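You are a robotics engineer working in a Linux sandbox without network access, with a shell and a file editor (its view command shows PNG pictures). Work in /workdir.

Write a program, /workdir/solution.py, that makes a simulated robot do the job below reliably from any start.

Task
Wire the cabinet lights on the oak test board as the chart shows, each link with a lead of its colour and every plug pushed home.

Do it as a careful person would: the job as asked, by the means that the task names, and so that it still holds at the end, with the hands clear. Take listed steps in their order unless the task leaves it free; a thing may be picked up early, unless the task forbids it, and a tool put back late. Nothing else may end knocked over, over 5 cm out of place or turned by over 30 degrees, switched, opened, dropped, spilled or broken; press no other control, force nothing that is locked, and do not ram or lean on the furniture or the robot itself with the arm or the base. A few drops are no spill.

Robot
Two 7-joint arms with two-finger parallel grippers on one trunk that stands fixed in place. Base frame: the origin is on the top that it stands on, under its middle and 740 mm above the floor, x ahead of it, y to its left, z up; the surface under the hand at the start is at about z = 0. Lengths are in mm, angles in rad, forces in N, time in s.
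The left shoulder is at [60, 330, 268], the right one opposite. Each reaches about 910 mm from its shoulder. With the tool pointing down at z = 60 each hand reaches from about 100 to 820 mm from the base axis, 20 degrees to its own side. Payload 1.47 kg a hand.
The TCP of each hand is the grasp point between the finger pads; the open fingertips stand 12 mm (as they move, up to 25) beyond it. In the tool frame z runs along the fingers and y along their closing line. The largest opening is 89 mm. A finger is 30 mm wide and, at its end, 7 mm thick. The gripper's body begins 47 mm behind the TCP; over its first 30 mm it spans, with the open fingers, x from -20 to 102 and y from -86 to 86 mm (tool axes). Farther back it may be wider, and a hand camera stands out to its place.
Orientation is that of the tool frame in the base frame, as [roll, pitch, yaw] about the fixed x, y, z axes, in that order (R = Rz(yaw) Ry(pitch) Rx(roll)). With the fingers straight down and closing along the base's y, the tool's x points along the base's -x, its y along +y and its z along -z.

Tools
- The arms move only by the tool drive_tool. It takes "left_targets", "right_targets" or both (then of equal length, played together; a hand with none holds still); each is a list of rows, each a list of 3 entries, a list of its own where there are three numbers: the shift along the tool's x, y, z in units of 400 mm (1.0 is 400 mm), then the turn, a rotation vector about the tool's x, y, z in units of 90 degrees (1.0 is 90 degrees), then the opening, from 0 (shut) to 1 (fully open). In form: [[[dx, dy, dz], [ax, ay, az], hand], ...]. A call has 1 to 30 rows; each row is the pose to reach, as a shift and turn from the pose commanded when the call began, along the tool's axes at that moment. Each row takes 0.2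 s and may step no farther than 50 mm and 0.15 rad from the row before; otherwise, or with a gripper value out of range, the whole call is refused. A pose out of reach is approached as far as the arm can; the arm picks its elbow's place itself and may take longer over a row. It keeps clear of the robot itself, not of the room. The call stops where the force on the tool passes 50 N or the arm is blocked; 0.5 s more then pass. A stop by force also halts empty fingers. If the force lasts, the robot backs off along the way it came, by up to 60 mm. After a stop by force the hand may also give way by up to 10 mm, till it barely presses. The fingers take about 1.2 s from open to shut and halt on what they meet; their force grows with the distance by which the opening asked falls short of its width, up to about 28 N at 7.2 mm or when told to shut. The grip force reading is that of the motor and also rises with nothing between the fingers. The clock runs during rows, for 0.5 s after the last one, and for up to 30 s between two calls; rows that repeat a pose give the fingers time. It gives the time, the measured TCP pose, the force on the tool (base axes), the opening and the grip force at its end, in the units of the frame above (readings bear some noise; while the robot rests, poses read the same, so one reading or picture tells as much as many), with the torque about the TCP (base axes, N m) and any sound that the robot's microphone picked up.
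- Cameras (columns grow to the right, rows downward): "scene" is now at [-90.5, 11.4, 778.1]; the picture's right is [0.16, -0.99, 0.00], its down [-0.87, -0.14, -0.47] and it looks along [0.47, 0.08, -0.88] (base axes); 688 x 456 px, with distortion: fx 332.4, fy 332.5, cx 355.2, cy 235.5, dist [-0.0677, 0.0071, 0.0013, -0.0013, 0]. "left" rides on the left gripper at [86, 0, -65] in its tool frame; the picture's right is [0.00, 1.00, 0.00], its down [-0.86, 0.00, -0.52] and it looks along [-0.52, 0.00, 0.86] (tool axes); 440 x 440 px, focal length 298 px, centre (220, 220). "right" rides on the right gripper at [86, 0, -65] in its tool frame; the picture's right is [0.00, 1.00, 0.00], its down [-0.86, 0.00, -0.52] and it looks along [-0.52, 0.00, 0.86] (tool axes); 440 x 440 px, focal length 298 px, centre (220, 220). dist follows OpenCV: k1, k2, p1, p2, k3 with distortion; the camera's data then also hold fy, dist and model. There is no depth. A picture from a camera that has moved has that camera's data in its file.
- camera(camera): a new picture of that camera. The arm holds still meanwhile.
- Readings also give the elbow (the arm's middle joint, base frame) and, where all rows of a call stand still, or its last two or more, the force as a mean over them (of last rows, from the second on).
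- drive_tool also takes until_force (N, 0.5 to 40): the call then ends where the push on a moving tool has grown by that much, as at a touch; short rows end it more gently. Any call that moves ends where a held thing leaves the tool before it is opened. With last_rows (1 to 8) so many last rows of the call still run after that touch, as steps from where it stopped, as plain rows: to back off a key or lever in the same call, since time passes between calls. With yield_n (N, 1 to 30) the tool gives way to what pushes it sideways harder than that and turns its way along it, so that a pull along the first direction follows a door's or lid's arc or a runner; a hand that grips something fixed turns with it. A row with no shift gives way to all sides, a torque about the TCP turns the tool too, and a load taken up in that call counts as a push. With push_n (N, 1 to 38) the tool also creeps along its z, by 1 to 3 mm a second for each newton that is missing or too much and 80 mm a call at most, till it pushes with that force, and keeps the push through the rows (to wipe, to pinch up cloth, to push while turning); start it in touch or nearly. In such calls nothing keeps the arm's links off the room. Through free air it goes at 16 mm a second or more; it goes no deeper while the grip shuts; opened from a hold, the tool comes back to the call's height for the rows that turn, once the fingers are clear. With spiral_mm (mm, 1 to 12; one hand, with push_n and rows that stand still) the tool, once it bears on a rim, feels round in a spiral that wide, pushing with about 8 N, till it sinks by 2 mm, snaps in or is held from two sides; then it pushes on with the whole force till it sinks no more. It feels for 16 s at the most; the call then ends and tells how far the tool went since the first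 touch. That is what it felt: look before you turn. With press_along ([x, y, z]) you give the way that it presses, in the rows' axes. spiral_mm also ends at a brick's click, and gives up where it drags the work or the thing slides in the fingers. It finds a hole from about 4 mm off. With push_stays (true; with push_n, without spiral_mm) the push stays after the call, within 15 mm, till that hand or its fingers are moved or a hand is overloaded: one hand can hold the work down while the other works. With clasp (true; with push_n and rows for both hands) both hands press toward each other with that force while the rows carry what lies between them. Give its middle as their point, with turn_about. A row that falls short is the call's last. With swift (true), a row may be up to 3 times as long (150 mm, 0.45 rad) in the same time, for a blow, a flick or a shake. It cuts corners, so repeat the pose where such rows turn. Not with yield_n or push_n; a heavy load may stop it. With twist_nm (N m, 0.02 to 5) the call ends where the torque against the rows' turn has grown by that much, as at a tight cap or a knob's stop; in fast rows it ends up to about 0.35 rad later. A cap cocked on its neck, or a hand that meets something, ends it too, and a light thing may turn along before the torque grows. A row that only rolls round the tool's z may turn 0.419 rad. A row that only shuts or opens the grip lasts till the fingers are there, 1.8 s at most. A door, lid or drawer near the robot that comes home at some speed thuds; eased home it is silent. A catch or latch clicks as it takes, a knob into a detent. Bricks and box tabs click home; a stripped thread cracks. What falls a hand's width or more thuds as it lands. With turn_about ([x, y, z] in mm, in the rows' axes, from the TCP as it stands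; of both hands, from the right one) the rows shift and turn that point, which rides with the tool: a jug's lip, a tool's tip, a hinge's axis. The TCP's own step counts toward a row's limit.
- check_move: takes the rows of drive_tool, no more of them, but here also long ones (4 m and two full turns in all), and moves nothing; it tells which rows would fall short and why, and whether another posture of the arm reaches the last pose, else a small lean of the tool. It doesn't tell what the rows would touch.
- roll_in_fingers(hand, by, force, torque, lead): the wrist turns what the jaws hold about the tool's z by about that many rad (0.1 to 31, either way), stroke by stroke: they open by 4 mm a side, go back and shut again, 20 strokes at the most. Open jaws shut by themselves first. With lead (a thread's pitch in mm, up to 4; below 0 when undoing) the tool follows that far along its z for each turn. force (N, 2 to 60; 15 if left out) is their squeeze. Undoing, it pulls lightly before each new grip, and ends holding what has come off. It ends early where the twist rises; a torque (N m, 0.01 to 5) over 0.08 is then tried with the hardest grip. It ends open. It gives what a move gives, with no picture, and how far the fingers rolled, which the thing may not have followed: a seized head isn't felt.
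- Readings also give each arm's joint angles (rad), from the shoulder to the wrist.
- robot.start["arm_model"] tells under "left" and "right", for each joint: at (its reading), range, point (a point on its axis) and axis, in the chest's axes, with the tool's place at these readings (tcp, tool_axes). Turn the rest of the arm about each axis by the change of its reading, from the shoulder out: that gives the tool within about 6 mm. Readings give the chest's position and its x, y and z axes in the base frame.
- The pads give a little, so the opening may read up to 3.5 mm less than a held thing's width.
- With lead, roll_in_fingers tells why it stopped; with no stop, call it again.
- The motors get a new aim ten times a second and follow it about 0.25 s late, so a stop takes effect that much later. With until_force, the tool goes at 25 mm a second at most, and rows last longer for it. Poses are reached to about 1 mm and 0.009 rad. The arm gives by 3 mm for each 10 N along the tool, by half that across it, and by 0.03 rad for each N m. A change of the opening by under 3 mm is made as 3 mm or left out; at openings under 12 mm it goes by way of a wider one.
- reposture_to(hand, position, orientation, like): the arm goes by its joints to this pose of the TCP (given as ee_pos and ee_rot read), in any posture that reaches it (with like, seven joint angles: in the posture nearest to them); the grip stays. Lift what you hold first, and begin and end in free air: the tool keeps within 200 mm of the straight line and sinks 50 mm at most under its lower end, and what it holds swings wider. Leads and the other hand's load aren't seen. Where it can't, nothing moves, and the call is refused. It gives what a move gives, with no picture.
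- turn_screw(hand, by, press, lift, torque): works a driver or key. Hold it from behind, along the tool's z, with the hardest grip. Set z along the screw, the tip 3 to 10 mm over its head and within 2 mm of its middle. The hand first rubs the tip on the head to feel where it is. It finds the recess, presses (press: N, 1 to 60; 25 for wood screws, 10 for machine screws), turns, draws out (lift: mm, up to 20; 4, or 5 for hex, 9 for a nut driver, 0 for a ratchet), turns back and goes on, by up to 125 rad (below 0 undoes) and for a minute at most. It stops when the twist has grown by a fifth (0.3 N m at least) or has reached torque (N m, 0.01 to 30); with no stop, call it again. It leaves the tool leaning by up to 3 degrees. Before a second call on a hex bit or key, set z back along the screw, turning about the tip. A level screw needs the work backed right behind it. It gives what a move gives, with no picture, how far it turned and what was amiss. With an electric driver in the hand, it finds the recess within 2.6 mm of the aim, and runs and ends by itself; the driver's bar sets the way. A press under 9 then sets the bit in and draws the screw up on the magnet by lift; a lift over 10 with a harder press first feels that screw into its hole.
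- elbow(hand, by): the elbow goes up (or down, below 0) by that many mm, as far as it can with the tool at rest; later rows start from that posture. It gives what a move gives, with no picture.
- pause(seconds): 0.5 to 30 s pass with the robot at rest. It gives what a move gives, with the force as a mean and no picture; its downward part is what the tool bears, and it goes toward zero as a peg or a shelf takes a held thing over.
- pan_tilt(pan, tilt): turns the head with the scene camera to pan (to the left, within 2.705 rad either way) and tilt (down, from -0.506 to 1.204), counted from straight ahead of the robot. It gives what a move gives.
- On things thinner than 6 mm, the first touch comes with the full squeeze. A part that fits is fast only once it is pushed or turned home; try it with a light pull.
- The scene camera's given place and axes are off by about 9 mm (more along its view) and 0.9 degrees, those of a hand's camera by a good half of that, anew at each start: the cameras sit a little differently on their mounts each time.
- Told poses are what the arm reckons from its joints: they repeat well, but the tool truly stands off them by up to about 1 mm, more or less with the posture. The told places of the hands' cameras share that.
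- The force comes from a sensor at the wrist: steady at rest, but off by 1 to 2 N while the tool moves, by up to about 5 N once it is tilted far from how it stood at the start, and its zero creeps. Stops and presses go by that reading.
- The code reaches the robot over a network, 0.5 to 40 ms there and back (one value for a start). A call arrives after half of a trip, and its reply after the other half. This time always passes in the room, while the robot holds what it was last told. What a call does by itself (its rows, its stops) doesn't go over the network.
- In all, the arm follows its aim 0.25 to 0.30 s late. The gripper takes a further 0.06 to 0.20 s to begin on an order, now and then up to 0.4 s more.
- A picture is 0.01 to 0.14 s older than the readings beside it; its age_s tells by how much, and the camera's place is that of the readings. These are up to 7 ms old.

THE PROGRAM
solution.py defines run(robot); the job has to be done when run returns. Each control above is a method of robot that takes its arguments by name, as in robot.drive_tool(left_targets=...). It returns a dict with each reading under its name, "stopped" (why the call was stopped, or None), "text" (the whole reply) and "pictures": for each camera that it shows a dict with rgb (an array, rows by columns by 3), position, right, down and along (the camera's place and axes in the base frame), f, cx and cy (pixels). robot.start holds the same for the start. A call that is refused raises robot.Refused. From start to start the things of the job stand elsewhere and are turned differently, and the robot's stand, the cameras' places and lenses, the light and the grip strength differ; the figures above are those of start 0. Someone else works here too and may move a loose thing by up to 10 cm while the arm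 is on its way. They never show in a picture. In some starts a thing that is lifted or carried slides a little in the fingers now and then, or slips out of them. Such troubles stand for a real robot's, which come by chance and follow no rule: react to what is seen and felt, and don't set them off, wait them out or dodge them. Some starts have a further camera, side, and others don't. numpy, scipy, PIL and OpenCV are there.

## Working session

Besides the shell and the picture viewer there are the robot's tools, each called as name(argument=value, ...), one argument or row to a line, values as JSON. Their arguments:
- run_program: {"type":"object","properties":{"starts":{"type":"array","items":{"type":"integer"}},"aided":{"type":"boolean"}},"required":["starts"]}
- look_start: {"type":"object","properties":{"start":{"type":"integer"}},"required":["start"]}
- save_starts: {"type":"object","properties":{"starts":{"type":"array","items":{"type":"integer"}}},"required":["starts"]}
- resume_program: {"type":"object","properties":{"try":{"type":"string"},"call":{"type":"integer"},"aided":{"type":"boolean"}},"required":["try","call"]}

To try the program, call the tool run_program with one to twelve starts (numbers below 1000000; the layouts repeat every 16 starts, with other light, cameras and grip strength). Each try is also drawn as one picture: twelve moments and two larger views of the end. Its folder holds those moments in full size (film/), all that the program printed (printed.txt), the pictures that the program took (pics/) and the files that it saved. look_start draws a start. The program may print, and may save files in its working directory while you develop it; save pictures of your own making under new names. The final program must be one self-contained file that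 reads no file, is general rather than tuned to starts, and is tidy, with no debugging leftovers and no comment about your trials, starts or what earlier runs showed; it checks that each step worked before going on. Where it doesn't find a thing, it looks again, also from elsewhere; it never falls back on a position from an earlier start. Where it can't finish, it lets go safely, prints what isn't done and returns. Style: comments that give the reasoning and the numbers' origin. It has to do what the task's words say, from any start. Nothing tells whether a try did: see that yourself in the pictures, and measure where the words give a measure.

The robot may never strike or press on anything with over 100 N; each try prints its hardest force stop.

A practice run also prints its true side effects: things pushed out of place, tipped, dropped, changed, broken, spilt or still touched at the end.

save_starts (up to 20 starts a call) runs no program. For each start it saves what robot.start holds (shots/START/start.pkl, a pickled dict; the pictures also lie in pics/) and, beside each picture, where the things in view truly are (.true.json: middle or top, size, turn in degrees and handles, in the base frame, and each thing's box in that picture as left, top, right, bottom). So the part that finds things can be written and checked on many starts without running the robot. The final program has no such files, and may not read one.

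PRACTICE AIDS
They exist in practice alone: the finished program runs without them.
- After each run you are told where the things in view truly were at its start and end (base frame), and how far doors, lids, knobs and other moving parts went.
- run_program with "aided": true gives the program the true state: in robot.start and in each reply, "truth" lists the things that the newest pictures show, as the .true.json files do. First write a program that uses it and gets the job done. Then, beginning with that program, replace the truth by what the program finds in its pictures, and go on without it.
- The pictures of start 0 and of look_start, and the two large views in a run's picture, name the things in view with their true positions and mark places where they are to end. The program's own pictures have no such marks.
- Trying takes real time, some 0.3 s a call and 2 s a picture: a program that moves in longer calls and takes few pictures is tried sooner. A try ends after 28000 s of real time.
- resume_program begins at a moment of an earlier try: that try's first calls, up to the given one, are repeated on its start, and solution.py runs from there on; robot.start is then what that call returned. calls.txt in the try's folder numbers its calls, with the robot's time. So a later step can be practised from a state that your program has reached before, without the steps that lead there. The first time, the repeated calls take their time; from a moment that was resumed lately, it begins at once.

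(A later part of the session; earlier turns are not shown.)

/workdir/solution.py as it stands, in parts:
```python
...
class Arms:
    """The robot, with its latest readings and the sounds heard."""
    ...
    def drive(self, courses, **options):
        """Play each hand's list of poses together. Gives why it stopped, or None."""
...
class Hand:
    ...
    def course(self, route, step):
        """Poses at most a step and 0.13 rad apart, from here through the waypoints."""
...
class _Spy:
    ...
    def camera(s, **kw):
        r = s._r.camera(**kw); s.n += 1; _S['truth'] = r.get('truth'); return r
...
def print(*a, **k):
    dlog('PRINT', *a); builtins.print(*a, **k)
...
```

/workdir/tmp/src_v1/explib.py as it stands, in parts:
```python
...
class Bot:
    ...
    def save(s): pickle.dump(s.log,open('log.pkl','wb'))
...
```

run_program(
  starts=[1,5,7,10,11,14,15,3],
  aided=true,
)

```text
start 1: the program ran to its end; ended at 579 s after 385 calls; force stops 0; side effects: none; picture: runs/012_start1/film.png
truly, at the start (base frame, mm): yellow lead middle [284.0, 321.0, 3.0]; yellow plug middle [400.0, 279.0, 7.0], turned -124.0 degrees; yellow plug middle [367.0, 229.0, 7.0], turned -124.0 degrees; red lead middle [233.0, 53.0, 3.0]; red plug middle [338.0, 113.0, 7.0], turned -74.0 degrees; red plug middle [355.0, 55.0, 7.0], turned -74.0 degrees; red lead middle [298.0, -58.0, 3.0]; red plug middle [404.0, 2.0, 7.0], turned -75.0 degrees; red plug middle [420.0, -56.0, 7.0], turned -75.0 degrees; black lead middle [272.0, -145.0, 4.0]; black plug middle [391.0, -110.0, 7.0], turned -88.0 degrees; black plug middle [391.0, -168.0, 7.0], turned -89.0 degrees; black lead middle [268.0, -207.0, 4.0]; black plug middle [391.0, -215.0, 6.0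], turned -104.0 degrees; black plug middle [375.0, -268.0, 7.0], turned -110.0 degrees; black lead middle [259.0, -388.0, 3.0]
truly, at the end (base frame, mm): yellow lead middle [373.0, 226.0, 20.0]; yellow plug middle [478.0, 340.0, 36.0], turned -90.0 degrees; yellow plug middle [478.0, 111.0, 36.0], turned -90.0 degrees; red lead middle [363.0, 134.0, 17.0]; red plug middle [476.0, 205.0, 36.0], turned -90.0 degrees; red plug middle [476.0, 65.0, 36.0], turned -90.0 degrees; red lead middle [364.0, -63.0, 18.0]; red plug middle [476.0, 19.0, 36.0], turned -90.0 degrees; red plug middle [475.0, -149.0, 35.0], turned -88.0 degrees; black lead middle [314.0, -145.0, 11.0]; black plug middle [478.0, -65.0, 36.0], turned -90.0 degrees; black plug middle [330.0, -282.0, 6.0], turned -97.0 degrees; black lead middle [308.0, -343.0, 10.0]; black plug middle [334.0, -302.0, 8.0], turned -130.0 degrees; black plug middle [478.0, -368.0, 36.0], turned -90.0 degrees; black lead middle [374.0, -356.0, 20.0]
SPLITTER 3: something lies over the plug
SPLITTER 3: something lies over the plug
SPLITTER 1: a hand didn't arrive (out of reach)
SPLITTER 3: something lies over the plug
SPLITTER 1: a hand didn't arrive (out of reach)
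SPLITTER 1: a hand didn't arrive (out of reach)
SPLITTER 3: a hand didn't arrive (out of reach)
SPLITTER 3: a hand didn't arrive (out of reach)
SPLITTER 3: a hand didn't arrive (out of reach)
SPLITTER 1: a hand didn't arrive (out of reach)
SPLITTER 1: a hand didn't arrive (out of reach)
plugged 10 surveys 26 t 578 real 1111

start 5: the program ran to its end; ended at 483 s after 309 calls; force stops 0; side effects: none; picture: runs/012_start5/film.png
truly, at the start (base frame, mm): yellow lead middle [343.0, 307.0, 3.0]; yellow plug middle [440.0, 384.0, 7.0], turned -64.0 degrees; yellow plug middle [464.0, 329.0, 7.0], turned -66.0 degrees; red lead middle [261.0, 263.0, 4.0]; red plug middle [373.0, 215.0, 7.0], turned -121.0 degrees; red plug middle [341.0, 175.0, 7.0], turned -125.0 degrees; red lead middle [336.0, 74.0, 3.0]; red plug middle [441.0, 135.0, 7.0], turned -74.0 degrees; red plug middle [458.0, 78.0, 7.0], turned -74.0 degrees; black lead middle [266.0, -68.0, 3.0]; black plug middle [374.0, -8.0, 7.0], turned -75.0 degrees; black plug middle [389.0, -66.0, 7.0], turned -75.0 degrees; black lead middle [289.0, -160.0, 4.0]; black plug middle [411.0, -130.0, 7.0], turned -89.0 degrees; black plug middle [407.0, -190.0, 6.0], turned -90.0 degrees; black lead middle [250.0, -233.0, 4.0]
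truly, at the end (base frame, mm): yellow lead middle [373.0, 325.0, 20.0]; yellow plug middle [478.0, 440.0, 36.0], turned -90.0 degrees; yellow plug middle [478.0, 211.0, 36.0], turned -90.0 degrees; red lead middle [363.0, 233.0, 18.0]; red plug middle [476.0, 305.0, 36.0], turned -90.0 degrees; red plug middle [476.0, 165.0, 36.0], turned -90.0 degrees; red lead middle [365.0, 36.0, 20.0]; red plug middle [476.0, 119.0, 36.0], turned -90.0 degrees; red plug middle [476.0, -49.0, 36.0], turned -90.0 degrees; black lead middle [362.0, -26.0, 18.0]; black plug middle [478.0, 35.0, 36.0], turned -90.0 degrees; black plug middle [478.0, -93.0, 36.0], turned -90.0 degrees; black lead middle [366.0, -195.0, 19.0]; black plug middle [477.0, -181.0, 36.0], turned -91.0 degrees; black plug middle [478.0, -268.0, 36.0], turned -90.0 degrees; black lead middle [323.0, -175.0, 10.0]
SINK IN: a hand didn't arrive (out of reach)
SINK IN: a hand didn't arrive (out of reach)
SINK IN: a hand didn't arrive (out of reach)
SINK IN: a hand didn't arrive (out of reach)
WINDOW IN: a hand didn't arrive (out of reach)
WINDOW IN: something lies over the plug
SINK IN: a hand didn't arrive (out of reach)
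SINK IN: a hand didn't arrive (out of reach)
SINK IN: a hand didn't arrive (out of reach)
SINK IN: a hand didn't arrive (out of reach)
SINK IN: a hand didn't arrive (out of reach)
SINK IN: a hand didn't arrive (out of reach)
SINK IN: a hand didn't arrive (out of reach)
plugged 11 surveys 26 t 483 real 885

start 7: the program ran to its end; ended at 365 s after 229 calls; force stops 0; side effects: none; picture: runs/012_start7/film.png
truly, at the start (base frame, mm): yellow lead middle [288.0, 390.0, 3.0]; yellow plug middle [393.0, 454.0, 7.0], turned -73.0 degrees; yellow plug middle [411.0, 396.0, 7.0], turned -73.0 degrees; red lead middle [311.0, 262.0, 3.0]; red plug middle [433.0, 265.0, 7.0], turned -103.0 degrees; red plug middle [419.0, 206.0, 7.0], turned -103.0 degrees; red lead middle [271.0, 141.0, 3.0]; red plug middle [391.0, 158.0, 7.0], turned -96.0 degrees; red plug middle [385.0, 99.0, 7.0], turned -96.0 degrees; black lead middle [275.0, -20.0, 4.0]; black plug middle [378.0, 49.0, 7.0], turned -70.0 degrees; black plug middle [396.0, -5.0, 7.0], turned -70.0 degrees; black lead middle [315.0, -64.0, 4.0]; black plug middle [438.0, -59.0, 6.0], turned -100.0 degrees; black plug middle [425.0, -117.0, 6.0], turned -102.0 degrees; black lead middle [280.0, -235.0, 3.0]
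truly, at the end (base frame, mm): yellow lead middle [373.0, 376.0, 20.0]; yellow plug middle [478.0, 490.0, 36.0], turned -90.0 degrees; yellow plug middle [478.0, 261.0, 36.0], turned -90.0 degrees; red lead middle [363.0, 283.0, 18.0]; red plug middle [476.0, 355.0, 36.0], turned -89.0 degrees; red plug middle [476.0, 215.0, 36.0], turned -90.0 degrees; red lead middle [364.0, 87.0, 21.0]; red plug middle [476.0, 169.0, 36.0], turned -90.0 degrees; red plug middle [476.0, 1.0, 36.0], turned -90.0 degrees; black lead middle [329.0, 26.0, 10.0]; black plug middle [478.0, 85.0, 36.0], turned -90.0 degrees; black plug middle [391.0, -90.0, 7.0], turned -100.0 degrees; black lead middle [373.0, -139.0, 16.0]; black plug middle [478.0, -131.0, 36.0], turned -90.0 degrees; black plug middle [478.0, -218.0, 36.0], turned -90.0 degrees; black lead middle [374.0, -203.0, 19.0]
SPLITTER 1: the fingers haven't the lead alone
ile "solution.py", line 1045, in survey
    self.straighten_arms()
    ~~~~~~~~~~~~~~~~~~~~^^
  File "solution.py", line 1039, in straighten_arms
    self.arms.travel({hand: [(place, hand.axes)] for hand, place in places.items()})
    ~~~~~~~~~~~~~~~~^^^^^^^^^^^^^^^^^^^^^^^^^^^^^^^^^^^^^^^^^^^^^^^^^^^^^^^^^^^^^^^^
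  File "solution.py", line 842, in travel
    raise Setback(f"a hand didn't arrive ({stopped or 'out of reach'})")
<run_path>.Setback: a hand didn't arrive (stopped in row 7 (right hand): the arm was blocked (forearm on something outside); the commanded pose is now the measured one)

plugged 11 surveys 15 t 365 real 715

start 10: the program ran to its end; ended at 407 s after 243 calls; force stops 0; side effects: none; picture: runs/012_start10/film.png
truly, at the start (base frame, mm): yellow lead middle [332.0, 289.0, 3.0]; yellow plug middle [445.0, 240.0, 7.0], turned -128.0 degrees; yellow plug middle [409.0, 192.0, 7.0], turned -128.0 degrees; red lead middle [315.0, 81.0, 3.0]; red plug middle [427.0, 128.0, 7.0], turned -82.0 degrees; red plug middle [436.0, 69.0, 7.0], turned -82.0 degrees; red lead middle [345.0, -81.0, 3.0]; red plug middle [439.0, -4.0, 7.0], turned -65.0 degrees; red plug middle [465.0, -58.0, 7.0], turned -65.0 degrees; black lead middle [309.0, -181.0, 3.0]; black plug middle [417.0, -121.0, 7.0], turned -75.0 degrees; black plug middle [432.0, -179.0, 7.0], turned -75.0 degrees; black lead middle [334.0, -311.0, 4.0]; black plug middle [428.0, -232.0, 6.0], turned -64.0 degrees; black plug middle [455.0, -285.0, 6.0], turned -61.0 degrees; black lead middle [311.0, -332.0, 6.0]
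truly, at the end (base frame, mm): yellow lead middle [373.0, 225.0, 19.0]; yellow plug middle [478.0, 340.0, 36.0], turned -90.0 degrees; yellow plug middle [478.0, 111.0, 36.0], turned -90.0 degrees; red lead middle [363.0, 133.0, 18.0]; red plug middle [476.0, 205.0, 36.0], turned -90.0 degrees; red plug middle [476.0, 65.0, 36.0], turned -90.0 degrees; red lead middle [365.0, -64.0, 18.0]; red plug middle [476.0, 19.0, 36.0], turned -90.0 degrees; red plug middle [476.0, -149.0, 36.0], turned -90.0 degrees; black lead middle [362.0, -131.0, 19.0]; black plug middle [478.0, -65.0, 36.0], turned -90.0 degrees; black plug middle [478.0, -193.0, 36.0], turned -90.0 degrees; black lead middle [361.0, -332.0, 18.0]; black plug middle [478.0, -281.0, 36.0], turned -90.0 degrees; black plug middle [478.0, -368.0, 36.0], turned -90.0 degrees; black lead middle [374.0, -352.0, 20.0]
plugged 12 surveys 16 t 407 real 869

start 11: the program ran to its end; ended at 336 s after 200 calls; force stops 0; side effects: none; picture: runs/012_start11/film.png
truly, at the start (base frame, mm): yellow lead middle [274.0, 333.0, 3.0]; yellow plug middle [396.0, 315.0, 7.0], turned -113.0 degrees; yellow plug middle [373.0, 259.0, 7.0], turned -113.0 degrees; red lead middle [293.0, 209.0, 3.0]; red plug middle [413.0, 188.0, 7.0], turned -114.0 degrees; red plug middle [388.0, 133.0, 7.0], turned -114.0 degrees; red lead middle [275.0, -18.0, 3.0]; red plug middle [388.0, 27.0, 7.0], turned -83.0 degrees; red plug middle [395.0, -33.0, 7.0], turned -83.0 degrees; black lead middle [279.0, -106.0, 4.0]; black plug middle [402.0, -119.0, 7.0], turned -116.0 degrees; black plug middle [376.0, -173.0, 7.0], turned -116.0 degrees; black lead middle [173.0, -167.0, 3.0]; black plug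 middle [290.0, -128.0, 7.0], turned -86.0 degrees; black plug middle [294.0, -188.0, 7.0], turned -86.0 degrees; black lead middle [283.0, -391.0, 3.0]
truly, at the end (base frame, mm): yellow lead middle [323.0, 225.0, 20.0]; yellow plug middle [428.0, 340.0, 36.0], turned -90.0 degrees; yellow plug middle [428.0, 111.0, 36.0], turned -90.0 degrees; red lead middle [313.0, 137.0, 18.0]; red plug middle [426.0, 205.0, 36.0], turned -90.0 degrees; red plug middle [426.0, 65.0, 37.0], turned -91.0 degrees; red lead middle [315.0, -64.0, 20.0]; red plug middle [426.0, 19.0, 36.0], turned -90.0 degrees; red plug middle [426.0, -149.0, 36.0], turned -90.0 degrees; black lead middle [329.0, -173.0, 21.0]; black plug middle [428.0, -65.0, 36.0], turned -89.0 degrees; black plug middle [428.0, -193.0, 36.0], turned -90.0 degrees; black lead middle [314.0, -302.0, 19.0]; black plug middle [428.0, -281.0, 36.0], turned -90.0 degrees; black plug middle [428.0, -368.0, 36.0], turned -90.0 degrees; black lead middle [324.0, -355.0, 18.0]
plugged 12 surveys 13 t 336 real 715

start 14: the program ran to its end; ended at 356 s after 217 calls; force stops 0; side effects: none; picture: runs/012_start14/film.png
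truly, at the start (base frame, mm): yellow lead middle [212.0, 180.0, 3.0]; yellow plug middle [325.0, 230.0, 7.0], turned -80.0 degrees; yellow plug middle [335.0, 170.0, 7.0], turned -80.0 degrees; red lead middle [216.0, 101.0, 3.0]; red plug middle [336.0, 114.0, 7.0], turned -96.0 degrees; red plug middle [329.0, 56.0, 7.0], turned -104.0 degrees; red lead middle [297.0, 12.0, 3.0]; red plug middle [418.0, 0.0, 7.0], turned -110.0 degrees; red plug middle [397.0, -56.0, 7.0], turned -110.0 degrees; black lead middle [308.0, -193.0, 3.0]; black plug middle [413.0, -127.0, 7.0], turned -72.0 degrees; black plug middle [431.0, -184.0, 7.0], turned -72.0 degrees; black lead middle [228.0, -254.0, 4.0]; black plug middle [334.0, -191.0, 6.0], turned -72.0 degrees; black plug middle [351.0, -249.0, 7.0], turned -74.0 degrees; black lead middle [296.0, -356.0, 3.0]
truly, at the end (base frame, mm): yellow lead middle [374.0, 226.0, 18.0]; yellow plug middle [478.0, 340.0, 36.0], turned -90.0 degrees; yellow plug middle [478.0, 111.0, 36.0], turned -90.0 degrees; red lead middle [363.0, 137.0, 19.0]; red plug middle [476.0, 205.0, 36.0], turned -90.0 degrees; red plug middle [476.0, 65.0, 36.0], turned -90.0 degrees; red lead middle [365.0, -63.0, 19.0]; red plug middle [476.0, 19.0, 36.0], turned -90.0 degrees; red plug middle [476.0, -149.0, 36.0], turned -90.0 degrees; black lead middle [362.0, -131.0, 18.0]; black plug middle [478.0, -65.0, 36.0], turned -90.0 degrees; black plug middle [478.0, -193.0, 36.0], turned -90.0 degrees; black lead middle [360.0, -327.0, 18.0]; black plug middle [478.0, -281.0, 36.0], turned -90.0 degrees; black plug middle [478.0, -368.0, 36.0], turned -90.0 degrees; black lead middle [374.0, -354.0, 18.0]
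plugged 12 surveys 14 t 356 real 724

start 15: the program ran to its end; ended at 679 s after 468 calls; force stops 0; side effects: none; picture: runs/012_start15/film.png
truly, at the start (base frame, mm): yellow lead middle [278.0, 374.0, 3.0]; yellow plug middle [400.0, 356.0, 7.0], turned -112.0 degrees; yellow plug middle [377.0, 300.0, 7.0], turned -112.0 degrees; red lead middle [216.0, 172.0, 4.0]; red plug middle [327.0, 221.0, 7.0], turned -79.0 degrees; red plug middle [338.0, 164.0, 7.0], turned -83.0 degrees; red lead middle [322.0, 146.0, 3.0]; red plug middle [442.0, 160.0, 7.0], turned -98.0 degrees; red plug middle [434.0, 101.0, 7.0], turned -98.0 degrees; black lead middle [305.0, -90.0, 4.0]; black plug middle [399.0, -1.0, 6.0], turned -55.0 degrees; black plug middle [417.0, -60.0, 6.0], turned -59.0 degrees; black lead middle [278.0, -96.0, 5.0]; black plug middle [404.0, -106.0, 7.0], turned -107.0 degrees; black plug middle [377.0, -165.0, 6.0], turned -117.0 degrees; black lead middle [328.0, -370.0, 3.0]
truly, at the end (base frame, mm): yellow lead middle [374.0, 326.0, 19.0]; yellow plug middle [478.0, 440.0, 36.0], turned -90.0 degrees; yellow plug middle [478.0, 211.0, 36.0], turned -91.0 degrees; red lead middle [363.0, 224.0, 20.0]; red plug middle [475.0, 304.0, 36.0], turned -88.0 degrees; red plug middle [476.0, 165.0, 37.0], turned -91.0 degrees; red lead middle [385.0, 44.0, 21.0]; red plug middle [476.0, 119.0, 36.0], turned -90.0 degrees; red plug middle [474.0, -49.0, 37.0], turned -91.0 degrees; black lead middle [333.0, -33.0, 11.0]; black plug middle [478.0, 35.0, 36.0], turned -90.0 degrees; black plug middle [354.0, -48.0, 7.0], turned -4.0 degrees; black lead middle [332.0, -221.0, 10.0]; black plug middle [369.0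, -70.0, 7.0], turned -37.0 degrees; black lead middle [374.0, -252.0, 20.0]; black plug middle [478.0, -137.0, 36.0], turned -90.0 degrees
SPLITTER 3: something lies over the plug
The plug has come out of DIMMER IN.
SPLITTER 3: something lies over the plug
SPLITTER 1: the fingers came down on something
SPLITTER 3: something lies over the plug
SPLITTER 3: something lies over the plug
SPLITTER 1: the fingers have no plug between them
plugged 10 surveys 26 t 679 real 1355

start 3: the program ran to its end; ended at 420 s after 251 calls; force stops 0; side effects: none; picture: runs/012_start3/film.png
truly, at the start (base frame, mm): yellow lead middle [311.0, 221.0, 3.0]; yellow plug middle [435.0, 214.0, 7.0], turned -107.0 degrees; yellow plug middle [417.0, 157.0, 7.0], turned -107.0 degrees; red lead middle [307.0, 107.0, 3.0]; red plug middle [428.0, 102.0, 7.0], turned -107.0 degrees; red plug middle [411.0, 45.0, 7.0], turned -107.0 degrees; red lead middle [272.0, -89.0, 3.0]; red plug middle [390.0, -58.0, 7.0], turned -89.0 degrees; red plug middle [390.0, -118.0, 7.0], turned -89.0 degrees; black lead middle [297.0, -196.0, 4.0]; black plug middle [408.0, -156.0, 7.0], turned -83.0 degrees; black plug middle [422.0, -197.0, 7.0], turned -81.0 degrees; black lead middle [339.0, -231.0, 3.0]; black plug middle [452.0, -283.0, 7.0], turned -128.0 degrees; black plug middle [412.0, -329.0, 7.0], turned -127.0 degrees; black lead middle [298.0, -493.0, 3.0]
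truly, at the end (base frame, mm): yellow lead middle [373.0, 175.0, 20.0]; yellow plug middle [478.0, 290.0, 36.0], turned -90.0 degrees; yellow plug middle [478.0, 61.0, 36.0], turned -90.0 degrees; red lead middle [363.0, 83.0, 19.0]; red plug middle [475.0, 155.0, 37.0], turned -89.0 degrees; red plug middle [476.0, 15.0, 37.0], turned -90.0 degrees; red lead middle [365.0, -114.0, 21.0]; red plug middle [476.0, -31.0, 36.0], turned -90.0 degrees; red plug middle [475.0, -199.0, 37.0], turned -91.0 degrees; black lead middle [362.0, -180.0, 18.0]; black plug middle [478.0, -115.0, 36.0], turned -90.0 degrees; black plug middle [478.0, -243.0, 36.0], turned -90.0 degrees; black lead middle [360.0, -377.0, 17.0]; black plug middle [477.0, -331.0, 36.0], turned -90.0 degrees; black plug middle [478.0, -418.0, 36.0], turned -90.0 degrees; black lead middle [373.0, -403.0, 22.0]
plugged 12 surveys 17 t 420 real 799
```

```bash
cd /workdir && grep -h PUSHED runs/012*/dev.txt | awk '{print $(NF-7),$(NF-6),$(NF-4),$(NF-2),$NF}' | awk '{k=$2; n[k]++; if($1!="True")f[k]++; a[k]+=$3; b[k]+=$4; bb[k]+=$4*$4; c[k]+=$5} END{for(k in n)print k,n[k],"fail",f[k]+0,"du",a[k]/n[k],"dv",b[k]/n[k],"rms",sqrt(bb[k]/n[k]),"z",c[k]/n[k]}'; grep -E "MOVE|PRINT|REPOST" runs/012_start5/dev.txt | head -12 | cut -c1-120; grep -m1 -B8 -A3 "PRINT" runs/012_start5/dev.txt | cut -c1-200; echo; grep -B12 -m1 "out of reach" runs/012_start1/dev.txt | cut -c1-200; echo; tail -42 runs/012_start7/dev.txt | head -24| cut -c1-200
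```

```text
left 46 fail 0 du 4.0587 dv 0.0586957 rms 0.464618 z 55.3522
right 45 fail 0 du 6.56222 dv -0.0844444 rms 0.598145 z 54.8778
[    0] REPOSTURE left [0.8, -0.9, -0.6, 2.5, -0.3, 1.7, -2.7] None
[   23] REPOSTURE left [0.5, -1.0, -0.1, 2.7, -0.3, 1.2, 0.5] None
[   27] REPOSTURE right [0.5, -1.0, -0.2, 2.7, -0.3, 1.2, 0.5] None
[   32] MOVE r3 -> DIMMER OUT call 29
[   57] MOVE y1 -> SENSOR OUT call 43
[   81] MOVE b10 -> SINK IN call 57
[   87] PRINT SINK IN: a hand didn't arrive (out of reach)
[   89] REPOSTURE right [0.5, -1.0, -0.2, 2.7, -0.3, 1.2, 0.5] None
[   93] MOVE b6 -> HOB IN call 65
[  117] MOVE b8 -> SPLITTER 1 call 79
[  140] MOVE r2 -> SPLITTER IN call 93
[  165] REPOSTURE left [0.5, -1.0, -0.2, 2.7, -0.3, 1.2, 0.5] None
[   78]   #54 3  l [474.3, 440.1, 114.6] F[0.1, -0.2, -0.3] op22.7  
[   79]   #55 9  l [319.3, 259.9, 330.6] F[-0.1, -0.1, -0.1] op88.3 r [320.8, -209.6, 329.9] F[-0.3, -0.4, -0.1] op89.0  
[   81]   view 14 left [0.2, -1.0, 0.1, 2.6, -0.0, 1.3, 0.3]
[   81]   view 15 right [0.6, -0.9, 0.0, 2.5, -0.2, 1.3, 0.6]
[   81] SURVEY 2 y0(460,330,2|1.09) r2(456,76,16|1.18) r4(339,175,-34|1.06) r5(368,219,-39|1.04) b6(370,-8,15|1.32) b7(409,-130,0|1.17) b8(387,-66,12|1.11) b9(403,-188,0|1.09) b10(350,-308,-25|1.06) b
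[   81] MOVE b10 -> SINK IN call 57
[   81]   #58 7  l [319.7, 260.0, 330.7] F[0.1, -0.1, -0.2] op88.3 r [285.2, -302.3, 129.3] F[-0.3, -0.2, 0.0] op22.7  
[   86]   #59 1  r [285.1, -303.4, 127.3] F[-0.1, -0.2, 0.1] op22.7  
[   87] PRINT SINK IN: a hand didn't arrive (out of reach)
[   87]   #60 4  l [330.6, 269.6, 279.9] F[0.0, -0.1, 0.1] op88.3 r [331.7, -270.2, 279.2] F[-0.2, -0.1, 0.1] op22.7  
[   89] REPOSTURE right [0.5, -1.0, -0.2, 2.7, -0.3, 1.2, 0.5] None
[   92]   #62 3  l [318.5, 260.2, 329.5] F[-0.2, -0.2, 0.1] op88.3 r [320.6, -208.6, 330.0] F[-0.1, -0.1, 0.1] op85.1  

[  394]   view 59 left [0.4, -1.1, -0.2, 2.6, -0.2, 1.3, 0.3]
[  394]   view 60 right [0.8, -0.9, -0.1, 2.5, -0.3, 1.3, 0.8]
[  394]   #246 7  l [319.4, 56.2, 330.5] F[0.4, 0.1, 0.1] op88.4 r [318.8, -445.1, 331.4] F[0.1, 0.3, 0.1] op88.8  
[  397]   view 61 left [0.5, -0.5, 0.4, 2.3, -0.0, 1.2, 0.8]
[  397]   view 62 right [0.6, -1.2, -0.6, 2.5, -0.6, 1.5, 0.2]
[  397]   #249 6  l [367.2, 98.8, 329.4] F[0.3, 0.1, 0.2] op88.4 r [368.6, -228.8, 329.5] F[0.2, 0.2, -0.1] op88.8  
[  400]   view 63 left [0.5, -0.5, 0.2, 2.3, -0.1, 1.1, 0.7]
[  400]   view 64 right [0.8, -0.8, -0.3, 2.5, -0.4, 1.2, 0.7]
[  400] SURVEY 15 b8(385,-247,0|1.00) b11(331,-245,176|0.52)
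[  400] MOVE b11 -> SPLITTER 1 call 251
[  400]   #252 7  l [367.0, 126.8, 329.9] F[0.4, 0.0, 0.0] op88.4 r [267.0, -243.3, 121.2] F[-0.4, -0.4, 0.4] op23.1  
[  406]   #253 1  r [265.2, -244.5, 118.1] F[-0.5, 0.3, -0.5] op23.1  
[  407] PRINT SPLITTER 1: a hand didn't arrive (out of reach)

[  340] PUSHED True right du 6.6 dv 0.3 z 54.4
[  340]   #215 1  r [472.3, -87.0, 54.3] F[-0.1, 0.0, -0.1] op22.7  
[  341]   #216 3  r [471.9, -86.8, 114.9] F[0.0, -0.2, -0.5] op22.7  
[  342]   #217 8  l [318.0, 310.2, 330.0] F[-0.3, -0.2, -0.6] op88.9 r [317.3, -159.6, 330.1] F[-0.1, -0.4, 0.1] op88.9  
[  345]   view 50 left [-0.2, -1.1, 0.2, 2.6, 0.2, 1.3, -0.1]
[  345]   view 51 right [0.1, -0.9, 0.4, 2.5, 0.2, 1.2, 0.3]
[  345] SURVEY 14 b10(443,-119,4|1.06)
[  345] MOVE b10 -> SPLITTER 1 call 219
[  345]   #220 7  l [318.0, 310.3, 330.0] F[-0.3, 0.0, -0.5] op88.9 r [376.2, -120.5, 115.7] F[0.4, 0.3, 0.0] op22.7  
[  348]   view 52 right [-0.2, -0.4, 0.9, 2.8, 0.2, 0.4, 0.6]
[  348] CLOSE [439.0, -120.6] 4.9 1.03 hindrance 999
[  348] PULL CLEAR
[  348]   #223 10  r [335.8, -81.0, 45.8] F[0.0, -0.3, 0.5] op15.8  
[  351]   #224 13 {'until_force': 3.0} r [336.6, -81.7, 25.3] F[-0.1, -0.1, 0.4] op15.5 stopped in row 12 (right hand): touch 
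[  354] DOWN right [335.9, -81.9] -49.8 along -120.0 open 16 height 0.3
[  354]   #225 1  r [336.3, -82.0, 25.3] F[-0.3, 0.0, -0.1] op3.2  
[  356]   #226 12  r [284.7, -21.4, 29.6] F[0.5, -0.7, -0.2] op3.2  
[  359]   #227 1  r [284.7, -21.4, 29.6] F[0.1, -0.3, 0.1] op15.8  
[  360]   #228 4  r [284.4, -21.0, 115.4] F[0.0, -0.3, 0.0] op15.8  
[  361]   #229 7  l [329.9, 270.3, 279.7] F[-0.2, 0.1, -0.3] op88.9 r [324.9, -231.5, 258.9] F[-0.2, 0.1, 0.3] op15.8 stopped in row 7 (right hand): the arm was blocked (forearm on something outside) 
[  365] Traceback (most recent call last):
  File "solution.py", line 1381, in run
    try: _run(_Spy(robot))
         ~~~~^^^^^^^^^^^^^
```

View /workdir/runs/012_start7/film.png

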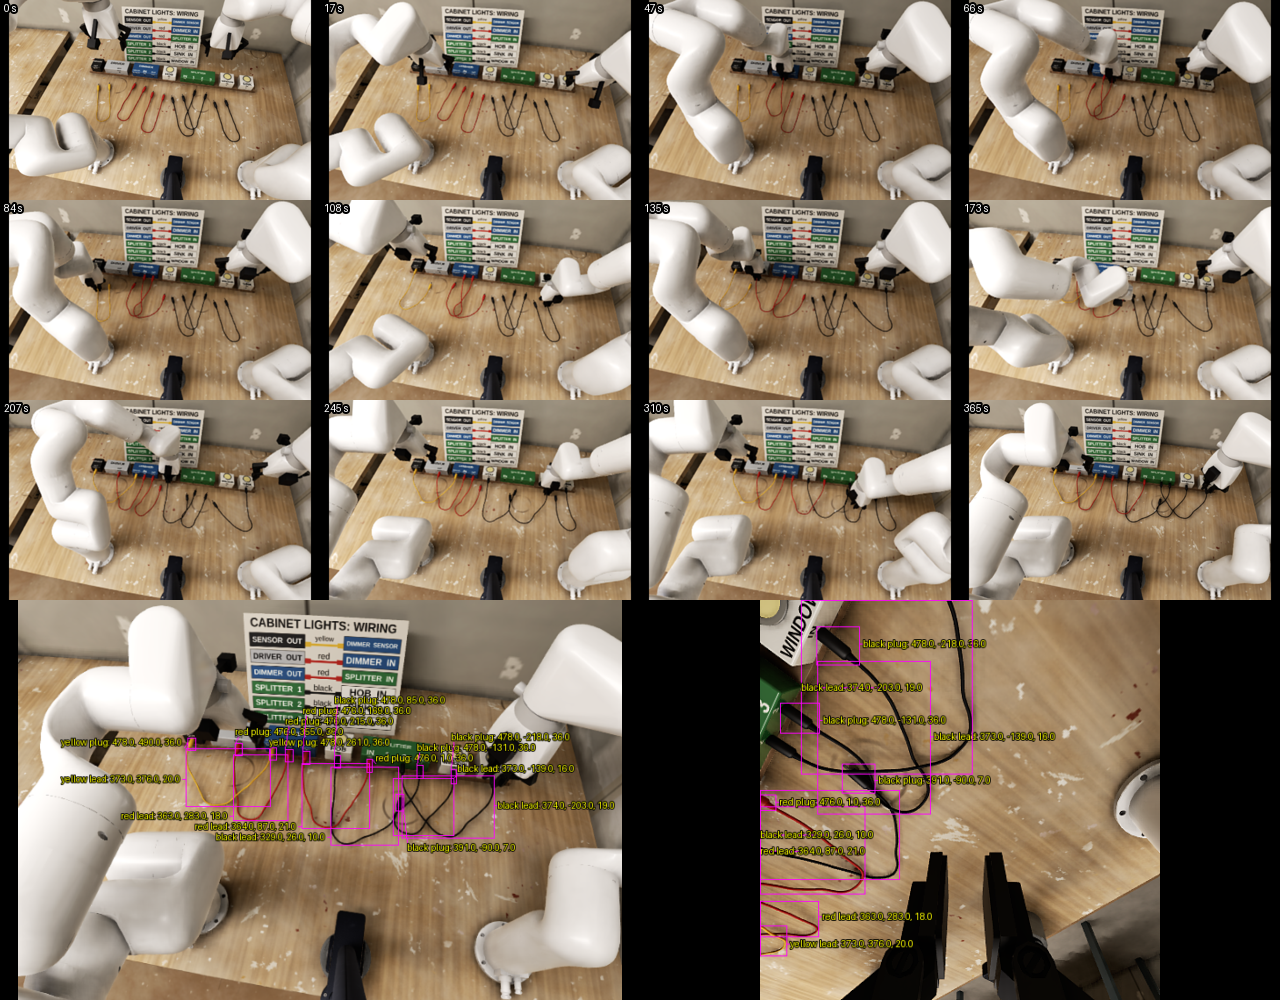

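```bash
cd /workdir && grep " view " runs/012_start7/dev.txt | awk '{$1="";print}' | cut -c1-70 | awk 'NR>8' | paste - - | head -30; grep -c REPOST runs/012*/dev.txt
```

```text
 27] view 8 left [0.5, -1.1, -0.2, 2.6, -0.3, 1.3, 0.4]	 27] view 9 right [0.6, -0.8, 0.1, 2.5, -0.1, 1.2, 0.7]
 31] view 10 left [0.4, -0.5, 0.0, 3.0, -0.4, 0.4, 0.8]	 51] view 11 left [0.4, -1.1, -0.2, 2.6, -0.2, 1.3, 0.3]
 51] view 12 right [0.6, -0.8, 0.1, 2.5, -0.1, 1.2, 0.7]	 55] view 13 left [0.4, -0.5, 0.2, 3.0, -0.2, 0.4, 0.9]
 74] view 14 left [0.3, -1.1, -0.1, 2.6, -0.2, 1.3, 0.2]	 74] view 15 right [0.6, -0.8, 0.1, 2.5, -0.1, 1.2, 0.7]
 78] view 16 left [-0.0, -0.8, -0.8, 3.0, -0.6, 0.5, -0.1]	 99] view 17 left [0.4, -1.1, -0.2, 2.6, -0.2, 1.3, 0.3]
 99] view 18 right [0.6, -0.8, 0.1, 2.5, -0.1, 1.2, 0.7]	 102] view 19 right [0.4, -0.7, 0.0, 3.1, -0.3, 0.4, 0.7]
 122] view 20 left [0.4, -1.1, -0.2, 2.6, -0.2, 1.3, 0.3]	 122] view 21 right [0.6, -0.8, 0.1, 2.5, -0.1, 1.2, 0.7]
 126] view 22 left [0.3, -0.6, -0.1, 3.0, -0.4, 0.3, 0.5]	 145] view 23 left [0.3, -1.1, -0.1, 2.6, -0.2, 1.3, 0.3]
 145] view 24 right [0.6, -0.8, 0.1, 2.5, -0.1, 1.2, 0.7]	 149] view 25 left [0.1, -0.8, -0.6, 3.1, -0.6, 0.5, 0.1]
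 169] view 26 left [0.4, -1.1, -0.2, 2.6, -0.3, 1.3, 0.4]	 169] view 27 right [0.6, -0.8, 0.1, 2.5, -0.1, 1.2, 0.7]
 173] view 28 left [0.5, -0.4, 0.4, 2.8, -0.3, 0.4, 1.1]	 187] view 29 left [0.3, -1.0, -0.1, 2.6, -0.2, 1.3, 0.2]
 187] view 30 right [0.5, -0.8, 0.1, 2.5, -0.1, 1.2, 0.7]	 192] view 31 left [0.2, -0.3, 0.8, 2.7, -0.2, 0.4, 1.1]
 212] view 32 left [-0.1, -1.1, 0.1, 2.6, 0.1, 1.3, -0.0]	 212] view 33 right [0.5, -0.8, 0.1, 2.5, -0.1, 1.2, 0.7]
 216] view 34 right [0.5, -0.6, 0.2, 3.0, -0.2, 0.4, 0.8]	 232] view 35 left [-0.1, -1.1, 0.1, 2.6, 0.1, 1.3, -0.0]
 232] view 36 right [0.5, -0.8, 0.1, 2.5, -0.1, 1.2, 0.7]	 236] view 37 right [0.4, -0.3, 0.4, 2.8, -0.3, 0.4, 1.0]
 257] view 38 left [-0.1, -1.1, 0.1, 2.6, 0.1, 1.3, -0.0]	 257] view 39 right [0.3, -0.8, 0.3, 2.5, 0.1, 1.2, 0.5]
 261] view 40 right [-0.0, -0.2, 0.8, 2.6, -0.3, 0.4, 1.1]	 280] view 41 left [-0.1, -1.1, 0.1, 2.6, 0.1, 1.3, -0.0]
 280] view 42 right [-0.0, -0.9, 0.5, 2.5, 0.3, 1.3, 0.3]	 284] view 43 left [-0.2, -0.4, 0.9, 2.8, 0.2, 0.4, 0.5]
 304] view 44 left [-0.2, -1.1, 0.2, 2.6, 0.2, 1.3, -0.1]	 304] view 45 right [0.0, -0.9, 0.5, 2.5, 0.3, 1.3, 0.3]
 308] view 46 right [-0.2, -0.4, 1.0, 2.8, 0.3, 0.4, 0.5]	 320] view 47 left [-0.2, -1.1, 0.2, 2.6, 0.2, 1.3, -0.1]
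 320] view 48 right [-0.0, -0.9, 0.5, 2.5, 0.3, 1.3, 0.3]	 324] view 49 right [-0.1, -0.6, 0.4, 3.0, 0.4, 0.3, -0.0]
 345] view 50 left [-0.2, -1.1, 0.2, 2.6, 0.2, 1.3, -0.1]	 345] view 51 right [0.1, -0.9, 0.4, 2.5, 0.2, 1.2, 0.3]
 348] view 52 right [-0.2, -0.4, 0.9, 2.8, 0.2, 0.4, 0.6]	
runs/012_start1/dev.txt:8
runs/012_start10/dev.txt:4
runs/012_start11/dev.txt:3
runs/012_start14/dev.txt:5
runs/012_start15/dev.txt:6
runs/012_start3/dev.txt:3
runs/012_start5/dev.txt:14
runs/012_start7/dev.txt:2
```

```bash
cd /workdir && cp solution.py tmp/dev_keep.py && sed -n 226,230p runs/012_start7/calls.txt; grep -i -m5 "garage\|north" -r runs/010_start7/printed.txt runs/010_start7/dev.txt; cat src/p[1-5]_*.py > solution.py && cat >> solution.py <<'E'

def run(robot):
    A = Arms(robot); L, R = A.hands
    def show(tag):
        r = A.readings
        print(tag, *[(np.round(r[h + '_ee_pos']).tolist(), np.round(r[h + '_joint angles'], 2).tolist(), np.round(r[h + '_elbow']).tolist()) for h in ('right',)])
    show('start')
    for k in range(1, 7):
        s = A.drive({R: R.course([(R.place + [8, -40, 26], R.axes)], 45)})
        show(str(s)[-60:])
    for pan in (-1.2, -2.3, 1.2, 2.3):
        robot.pan_tilt(pan=pan, tilt=0.5)
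        robot.camera(camera='scene')
E
```

```text
226 358.6 s drive_tool
227 359.7 s drive_tool
228 361.1 s drive_tool
229 365.1 s drive_tool
```

resume_program(
  try="012_start7",
  call=228,
)

```text
start 7: the program ran to its end; ended at 378 s after 14 calls; force stops 0; side effects: none; picture: runs/013_start7/film.png
truly, at the start (base frame, mm): yellow lead middle [288.0, 390.0, 3.0]; yellow plug middle [393.0, 454.0, 7.0], turned -73.0 degrees; yellow plug middle [411.0, 396.0, 7.0], turned -73.0 degrees; red lead middle [311.0, 262.0, 3.0]; red plug middle [433.0, 265.0, 7.0], turned -103.0 degrees; red plug middle [419.0, 206.0, 7.0], turned -103.0 degrees; red lead middle [271.0, 141.0, 3.0]; red plug middle [391.0, 158.0, 7.0], turned -96.0 degrees; red plug middle [385.0, 99.0, 7.0], turned -96.0 degrees; black lead middle [275.0, -20.0, 4.0]; black plug middle [378.0, 49.0, 7.0], turned -70.0 degrees; black plug middle [396.0, -5.0, 7.0], turned -70.0 degrees; black lead middle [315.0, -64.0, 4.0]; black plug middle [438.0, -59.0, 6.0], turned -100.0 degrees; black plug middle [425.0, -117.0, 6.0], turned -102.0 degrees; black lead middle [280.0, -235.0, 3.0]
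truly, at the end (base frame, mm): yellow lead middle [373.0, 376.0, 20.0]; yellow plug middle [478.0, 490.0, 36.0], turned -90.0 degrees; yellow plug middle [478.0, 261.0, 36.0], turned -90.0 degrees; red lead middle [363.0, 283.0, 18.0]; red plug middle [476.0, 355.0, 36.0], turned -89.0 degrees; red plug middle [476.0, 215.0, 36.0], turned -90.0 degrees; red lead middle [364.0, 87.0, 21.0]; red plug middle [476.0, 169.0, 36.0], turned -90.0 degrees; red plug middle [476.0, 1.0, 36.0], turned -90.0 degrees; black lead middle [329.0, 26.0, 10.0]; black plug middle [478.0, 85.0, 36.0], turned -90.0 degrees; black plug middle [391.0, -90.0, 7.0], turned -100.0 degrees; black lead middle [373.0, -139.0, 16.0]; black plug middle [478.0, -131.0, 36.0], turned -90.0 degrees; black plug middle [478.0, -218.0, 36.0], turned -90.0 degrees; black lead middle [374.0, -203.0, 19.0]
start ([284.0, -21.0, 115.0], [-1.01, 0.3, 1.95, 2.51, -0.4, 0.78, 2.11], [137.0, -362.0, 554.0])
None ([292.0, -61.0, 142.0], [-1.22, 0.5, 2.11, 2.55, -0.54, 0.93, 2.15], [142.0, -425.0, 538.0])
None ([300.0, -101.0, 168.0], [-1.38, 0.68, 2.21, 2.58, -0.61, 1.08, 2.13], [132.0, -478.0, 516.0])
None ([308.0, -141.0, 194.0], [-1.5, 0.82, 2.28, 2.58, -0.64, 1.23, 2.07], [113.0, -518.0, 492.0])
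None ([316.0, -181.0, 220.0], [-1.6, 0.94, 2.33, 2.56, -0.64, 1.37, 2.0], [92.0, -546.0, 470.0])
None ([324.0, -221.0, 246.0], [-1.68, 1.03, 2.37, 2.52, -0.64, 1.5, 1.92], [72.0, -565.0, 451.0])
mething outside); the commanded pose is now the measured one ([330.0, -243.0, 266.0], [-1.8, 0.99, 2.44, 2.48, -0.59, 1.52, 1.79], [43.0, -556.0, 462.0])
```

```bash
cd /workdir && ls runs/013_start7/pics | head; python3 -c "
from PIL import Image;import glob
f=sorted(glob.glob('runs/013_start7/pics/*scene.png'))[-4:]
im=Image.new('RGB',(1376,912))
for k,x in enumerate(f): im.paste(Image.open(x),((k%2)*688,(k//2)*456))
im.resize((1032,684)).save('tmp/a.png')"
```

```text
274_scene.json
274_scene.png
276_scene.json
276_scene.png
278_scene.json
278_scene.png
280_scene.json
280_scene.png
```

View /workdir/tmp/a.png

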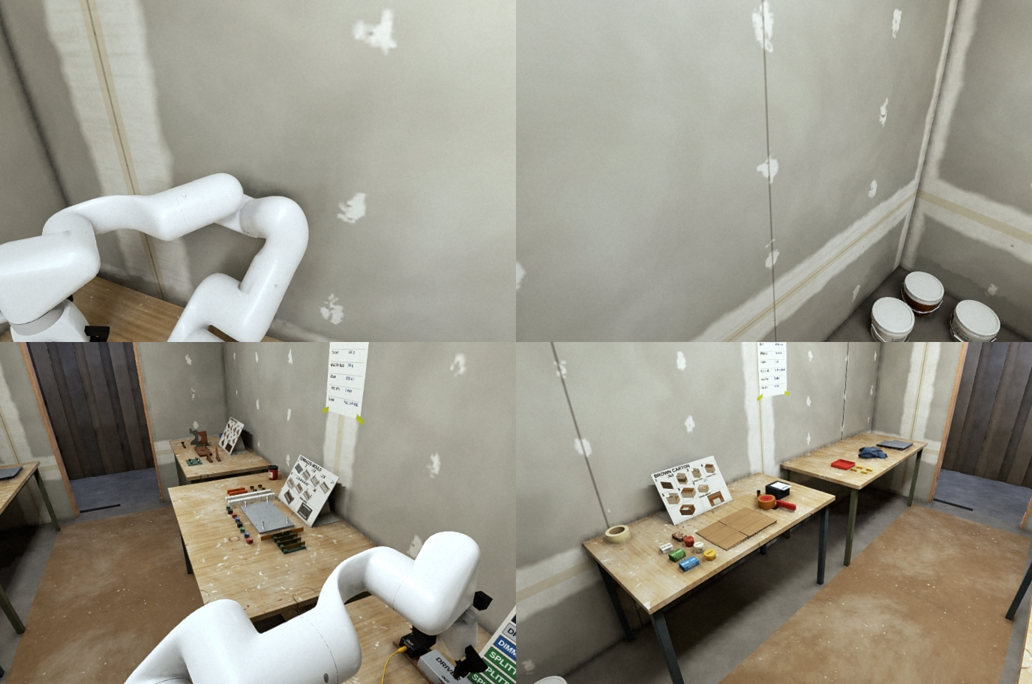

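```bash
cd /workdir && for s in 1 7 15; do echo "== $s"; grep -E "MOVE|PRINT|PULL|SURVEY" runs/012_start$s/dev.txt | sed -E 's/^\[ *[0-9]+\] //; s/ call.*//; s/(SURVEY [0-9]+).*/\n\1/; s/SURVEY /S/; s/MOVE //; s/PRINT [A-Z0-9 ]*://' | tr '\n' ' ' | cut -c1-1100; echo; done; python3 tmp/rv.py 012_start1 'range(7,16)' '(0,-600)' nodraw && cp tmp/a.png tmp/b.png && python3 tmp/rv.py 012_start7 'range(6,15)' '(200,-400)' nodraw
```

```text
== 1
 S0 r4 -> DIMMER IN  S1 r3 -> DIMMER OUT  S2 r5 -> DRIVER OUT  S3 y0 -> SENSOR OUT  S4 b7 -> SINK IN  S5 y1 -> DIMMER SENSOR  S6 r2 -> PARK  S7 b6 -> HOB IN  S8 b10 -> PARK  S9 b9 -> WINDOW IN  S10 b10 -> SPLITTER 2  S11 r2 -> SPLITTER IN  S12 b8 -> SPLITTER 3  something lies over the plug  S13 b8 -> SPLITTER 3 PULL CLEAR  S14 b8 -> SPLITTER 3  something lies over the plug  S15 b11 -> SPLITTER 1  a hand didn't arrive (out of reach)  S16 b11 -> SPLITTER 1 PULL CLEAR  S17 b8 -> SPLITTER 3 PULL CLEAR  S18 b8 -> SPLITTER 3  something lies over the plug  S19 b11 -> SPLITTER 1  a hand didn't arrive (out of reach)  S20 b11 -> SPLITTER 1  a hand didn't arrive (out of reach)  S21 b8 -> SPLITTER 3 PULL CLEAR  a hand didn't arrive (out of reach)  S22 b8 -> SPLITTER 3  a hand didn't arrive (out of reach)  S23 b8 -> SPLITTER 3  a hand didn't arrive (out of reach)  S24 b11 -> SPLITTER 1  a hand didn't arrive (out of reach)  S25 b11 -> SPLITTER 1  a hand didn't arrive (out of reach) 

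== 7
 S0 r2 -> DIMMER IN  S1 r4 -> DIMMER OUT  S2 y1 -> SENSOR OUT  S3 b7 -> SINK IN  S4 r5 -> DRIVER OUT  S5 y0 -> DIMMER SENSOR  S6 r3 -> PARK  S7 b6 -> HOB IN  S8 b8 -> PARK  S9 b9 -> WINDOW IN  S10 b11 -> SPLITTER 3  S11 r3 -> SPLITTER IN  S12 b10 -> SPLITTER 1 PULL CLEAR  the fingers haven't the lead alone  S13 b8 -> SPLITTER 2  S14 b10 -> SPLITTER 1 PULL CLEAR 

== 15
 S0 b6 -> SINK IN  S1 b7 -> HOB IN  S2 y0 -> SENSOR OUT  S3 y1 -> DIMMER SENSOR  S4 r5 -> DRIVER OUT  S5 b8 -> PARK  S6 b10 -> WINDOW IN  S7 r3 -> SPLITTER IN  S8 b8 -> SPLITTER 2  S9 r4 -> DIMMER IN  S10 b11 -> SPLITTER 3  something lies over the plug  S11 r2 -> DIMMER OUT PULL CLEAR PRINT The plug has come out of DIMMER IN.  S12 r2 -> DIMMER OUT  S13 r4 -> DIMMER IN  S14 b11 -> SPLITTER 3 PULL CLEAR  S15 b11 -> SPLITTER 3  something lies over the plug  S16 b9 -> SPLITTER 1 PULL CLEAR  S17 b9 -> SPLITTER 1 PULL CLEAR  the fingers came down on something  S18 b11 -> SPLITTER 3 PULL CLEAR  S19 b9 -> SPLITTER 1 PULL CLEAR  S20 b9 -> SPLITTER 1 PULL CLEAR  S21 b11 -> SPLITTER 3  something lies over the plug  S22 b11 -> SPLITTER 3 PULL CLEAR  S23 b9 -> SPLITTER 1 PULL CLEAR  S24 b11 -> SPLITTER 3  something lies over the plug  S25 b9 -> SPLITTER 1  the fingers have no plug between them 
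```

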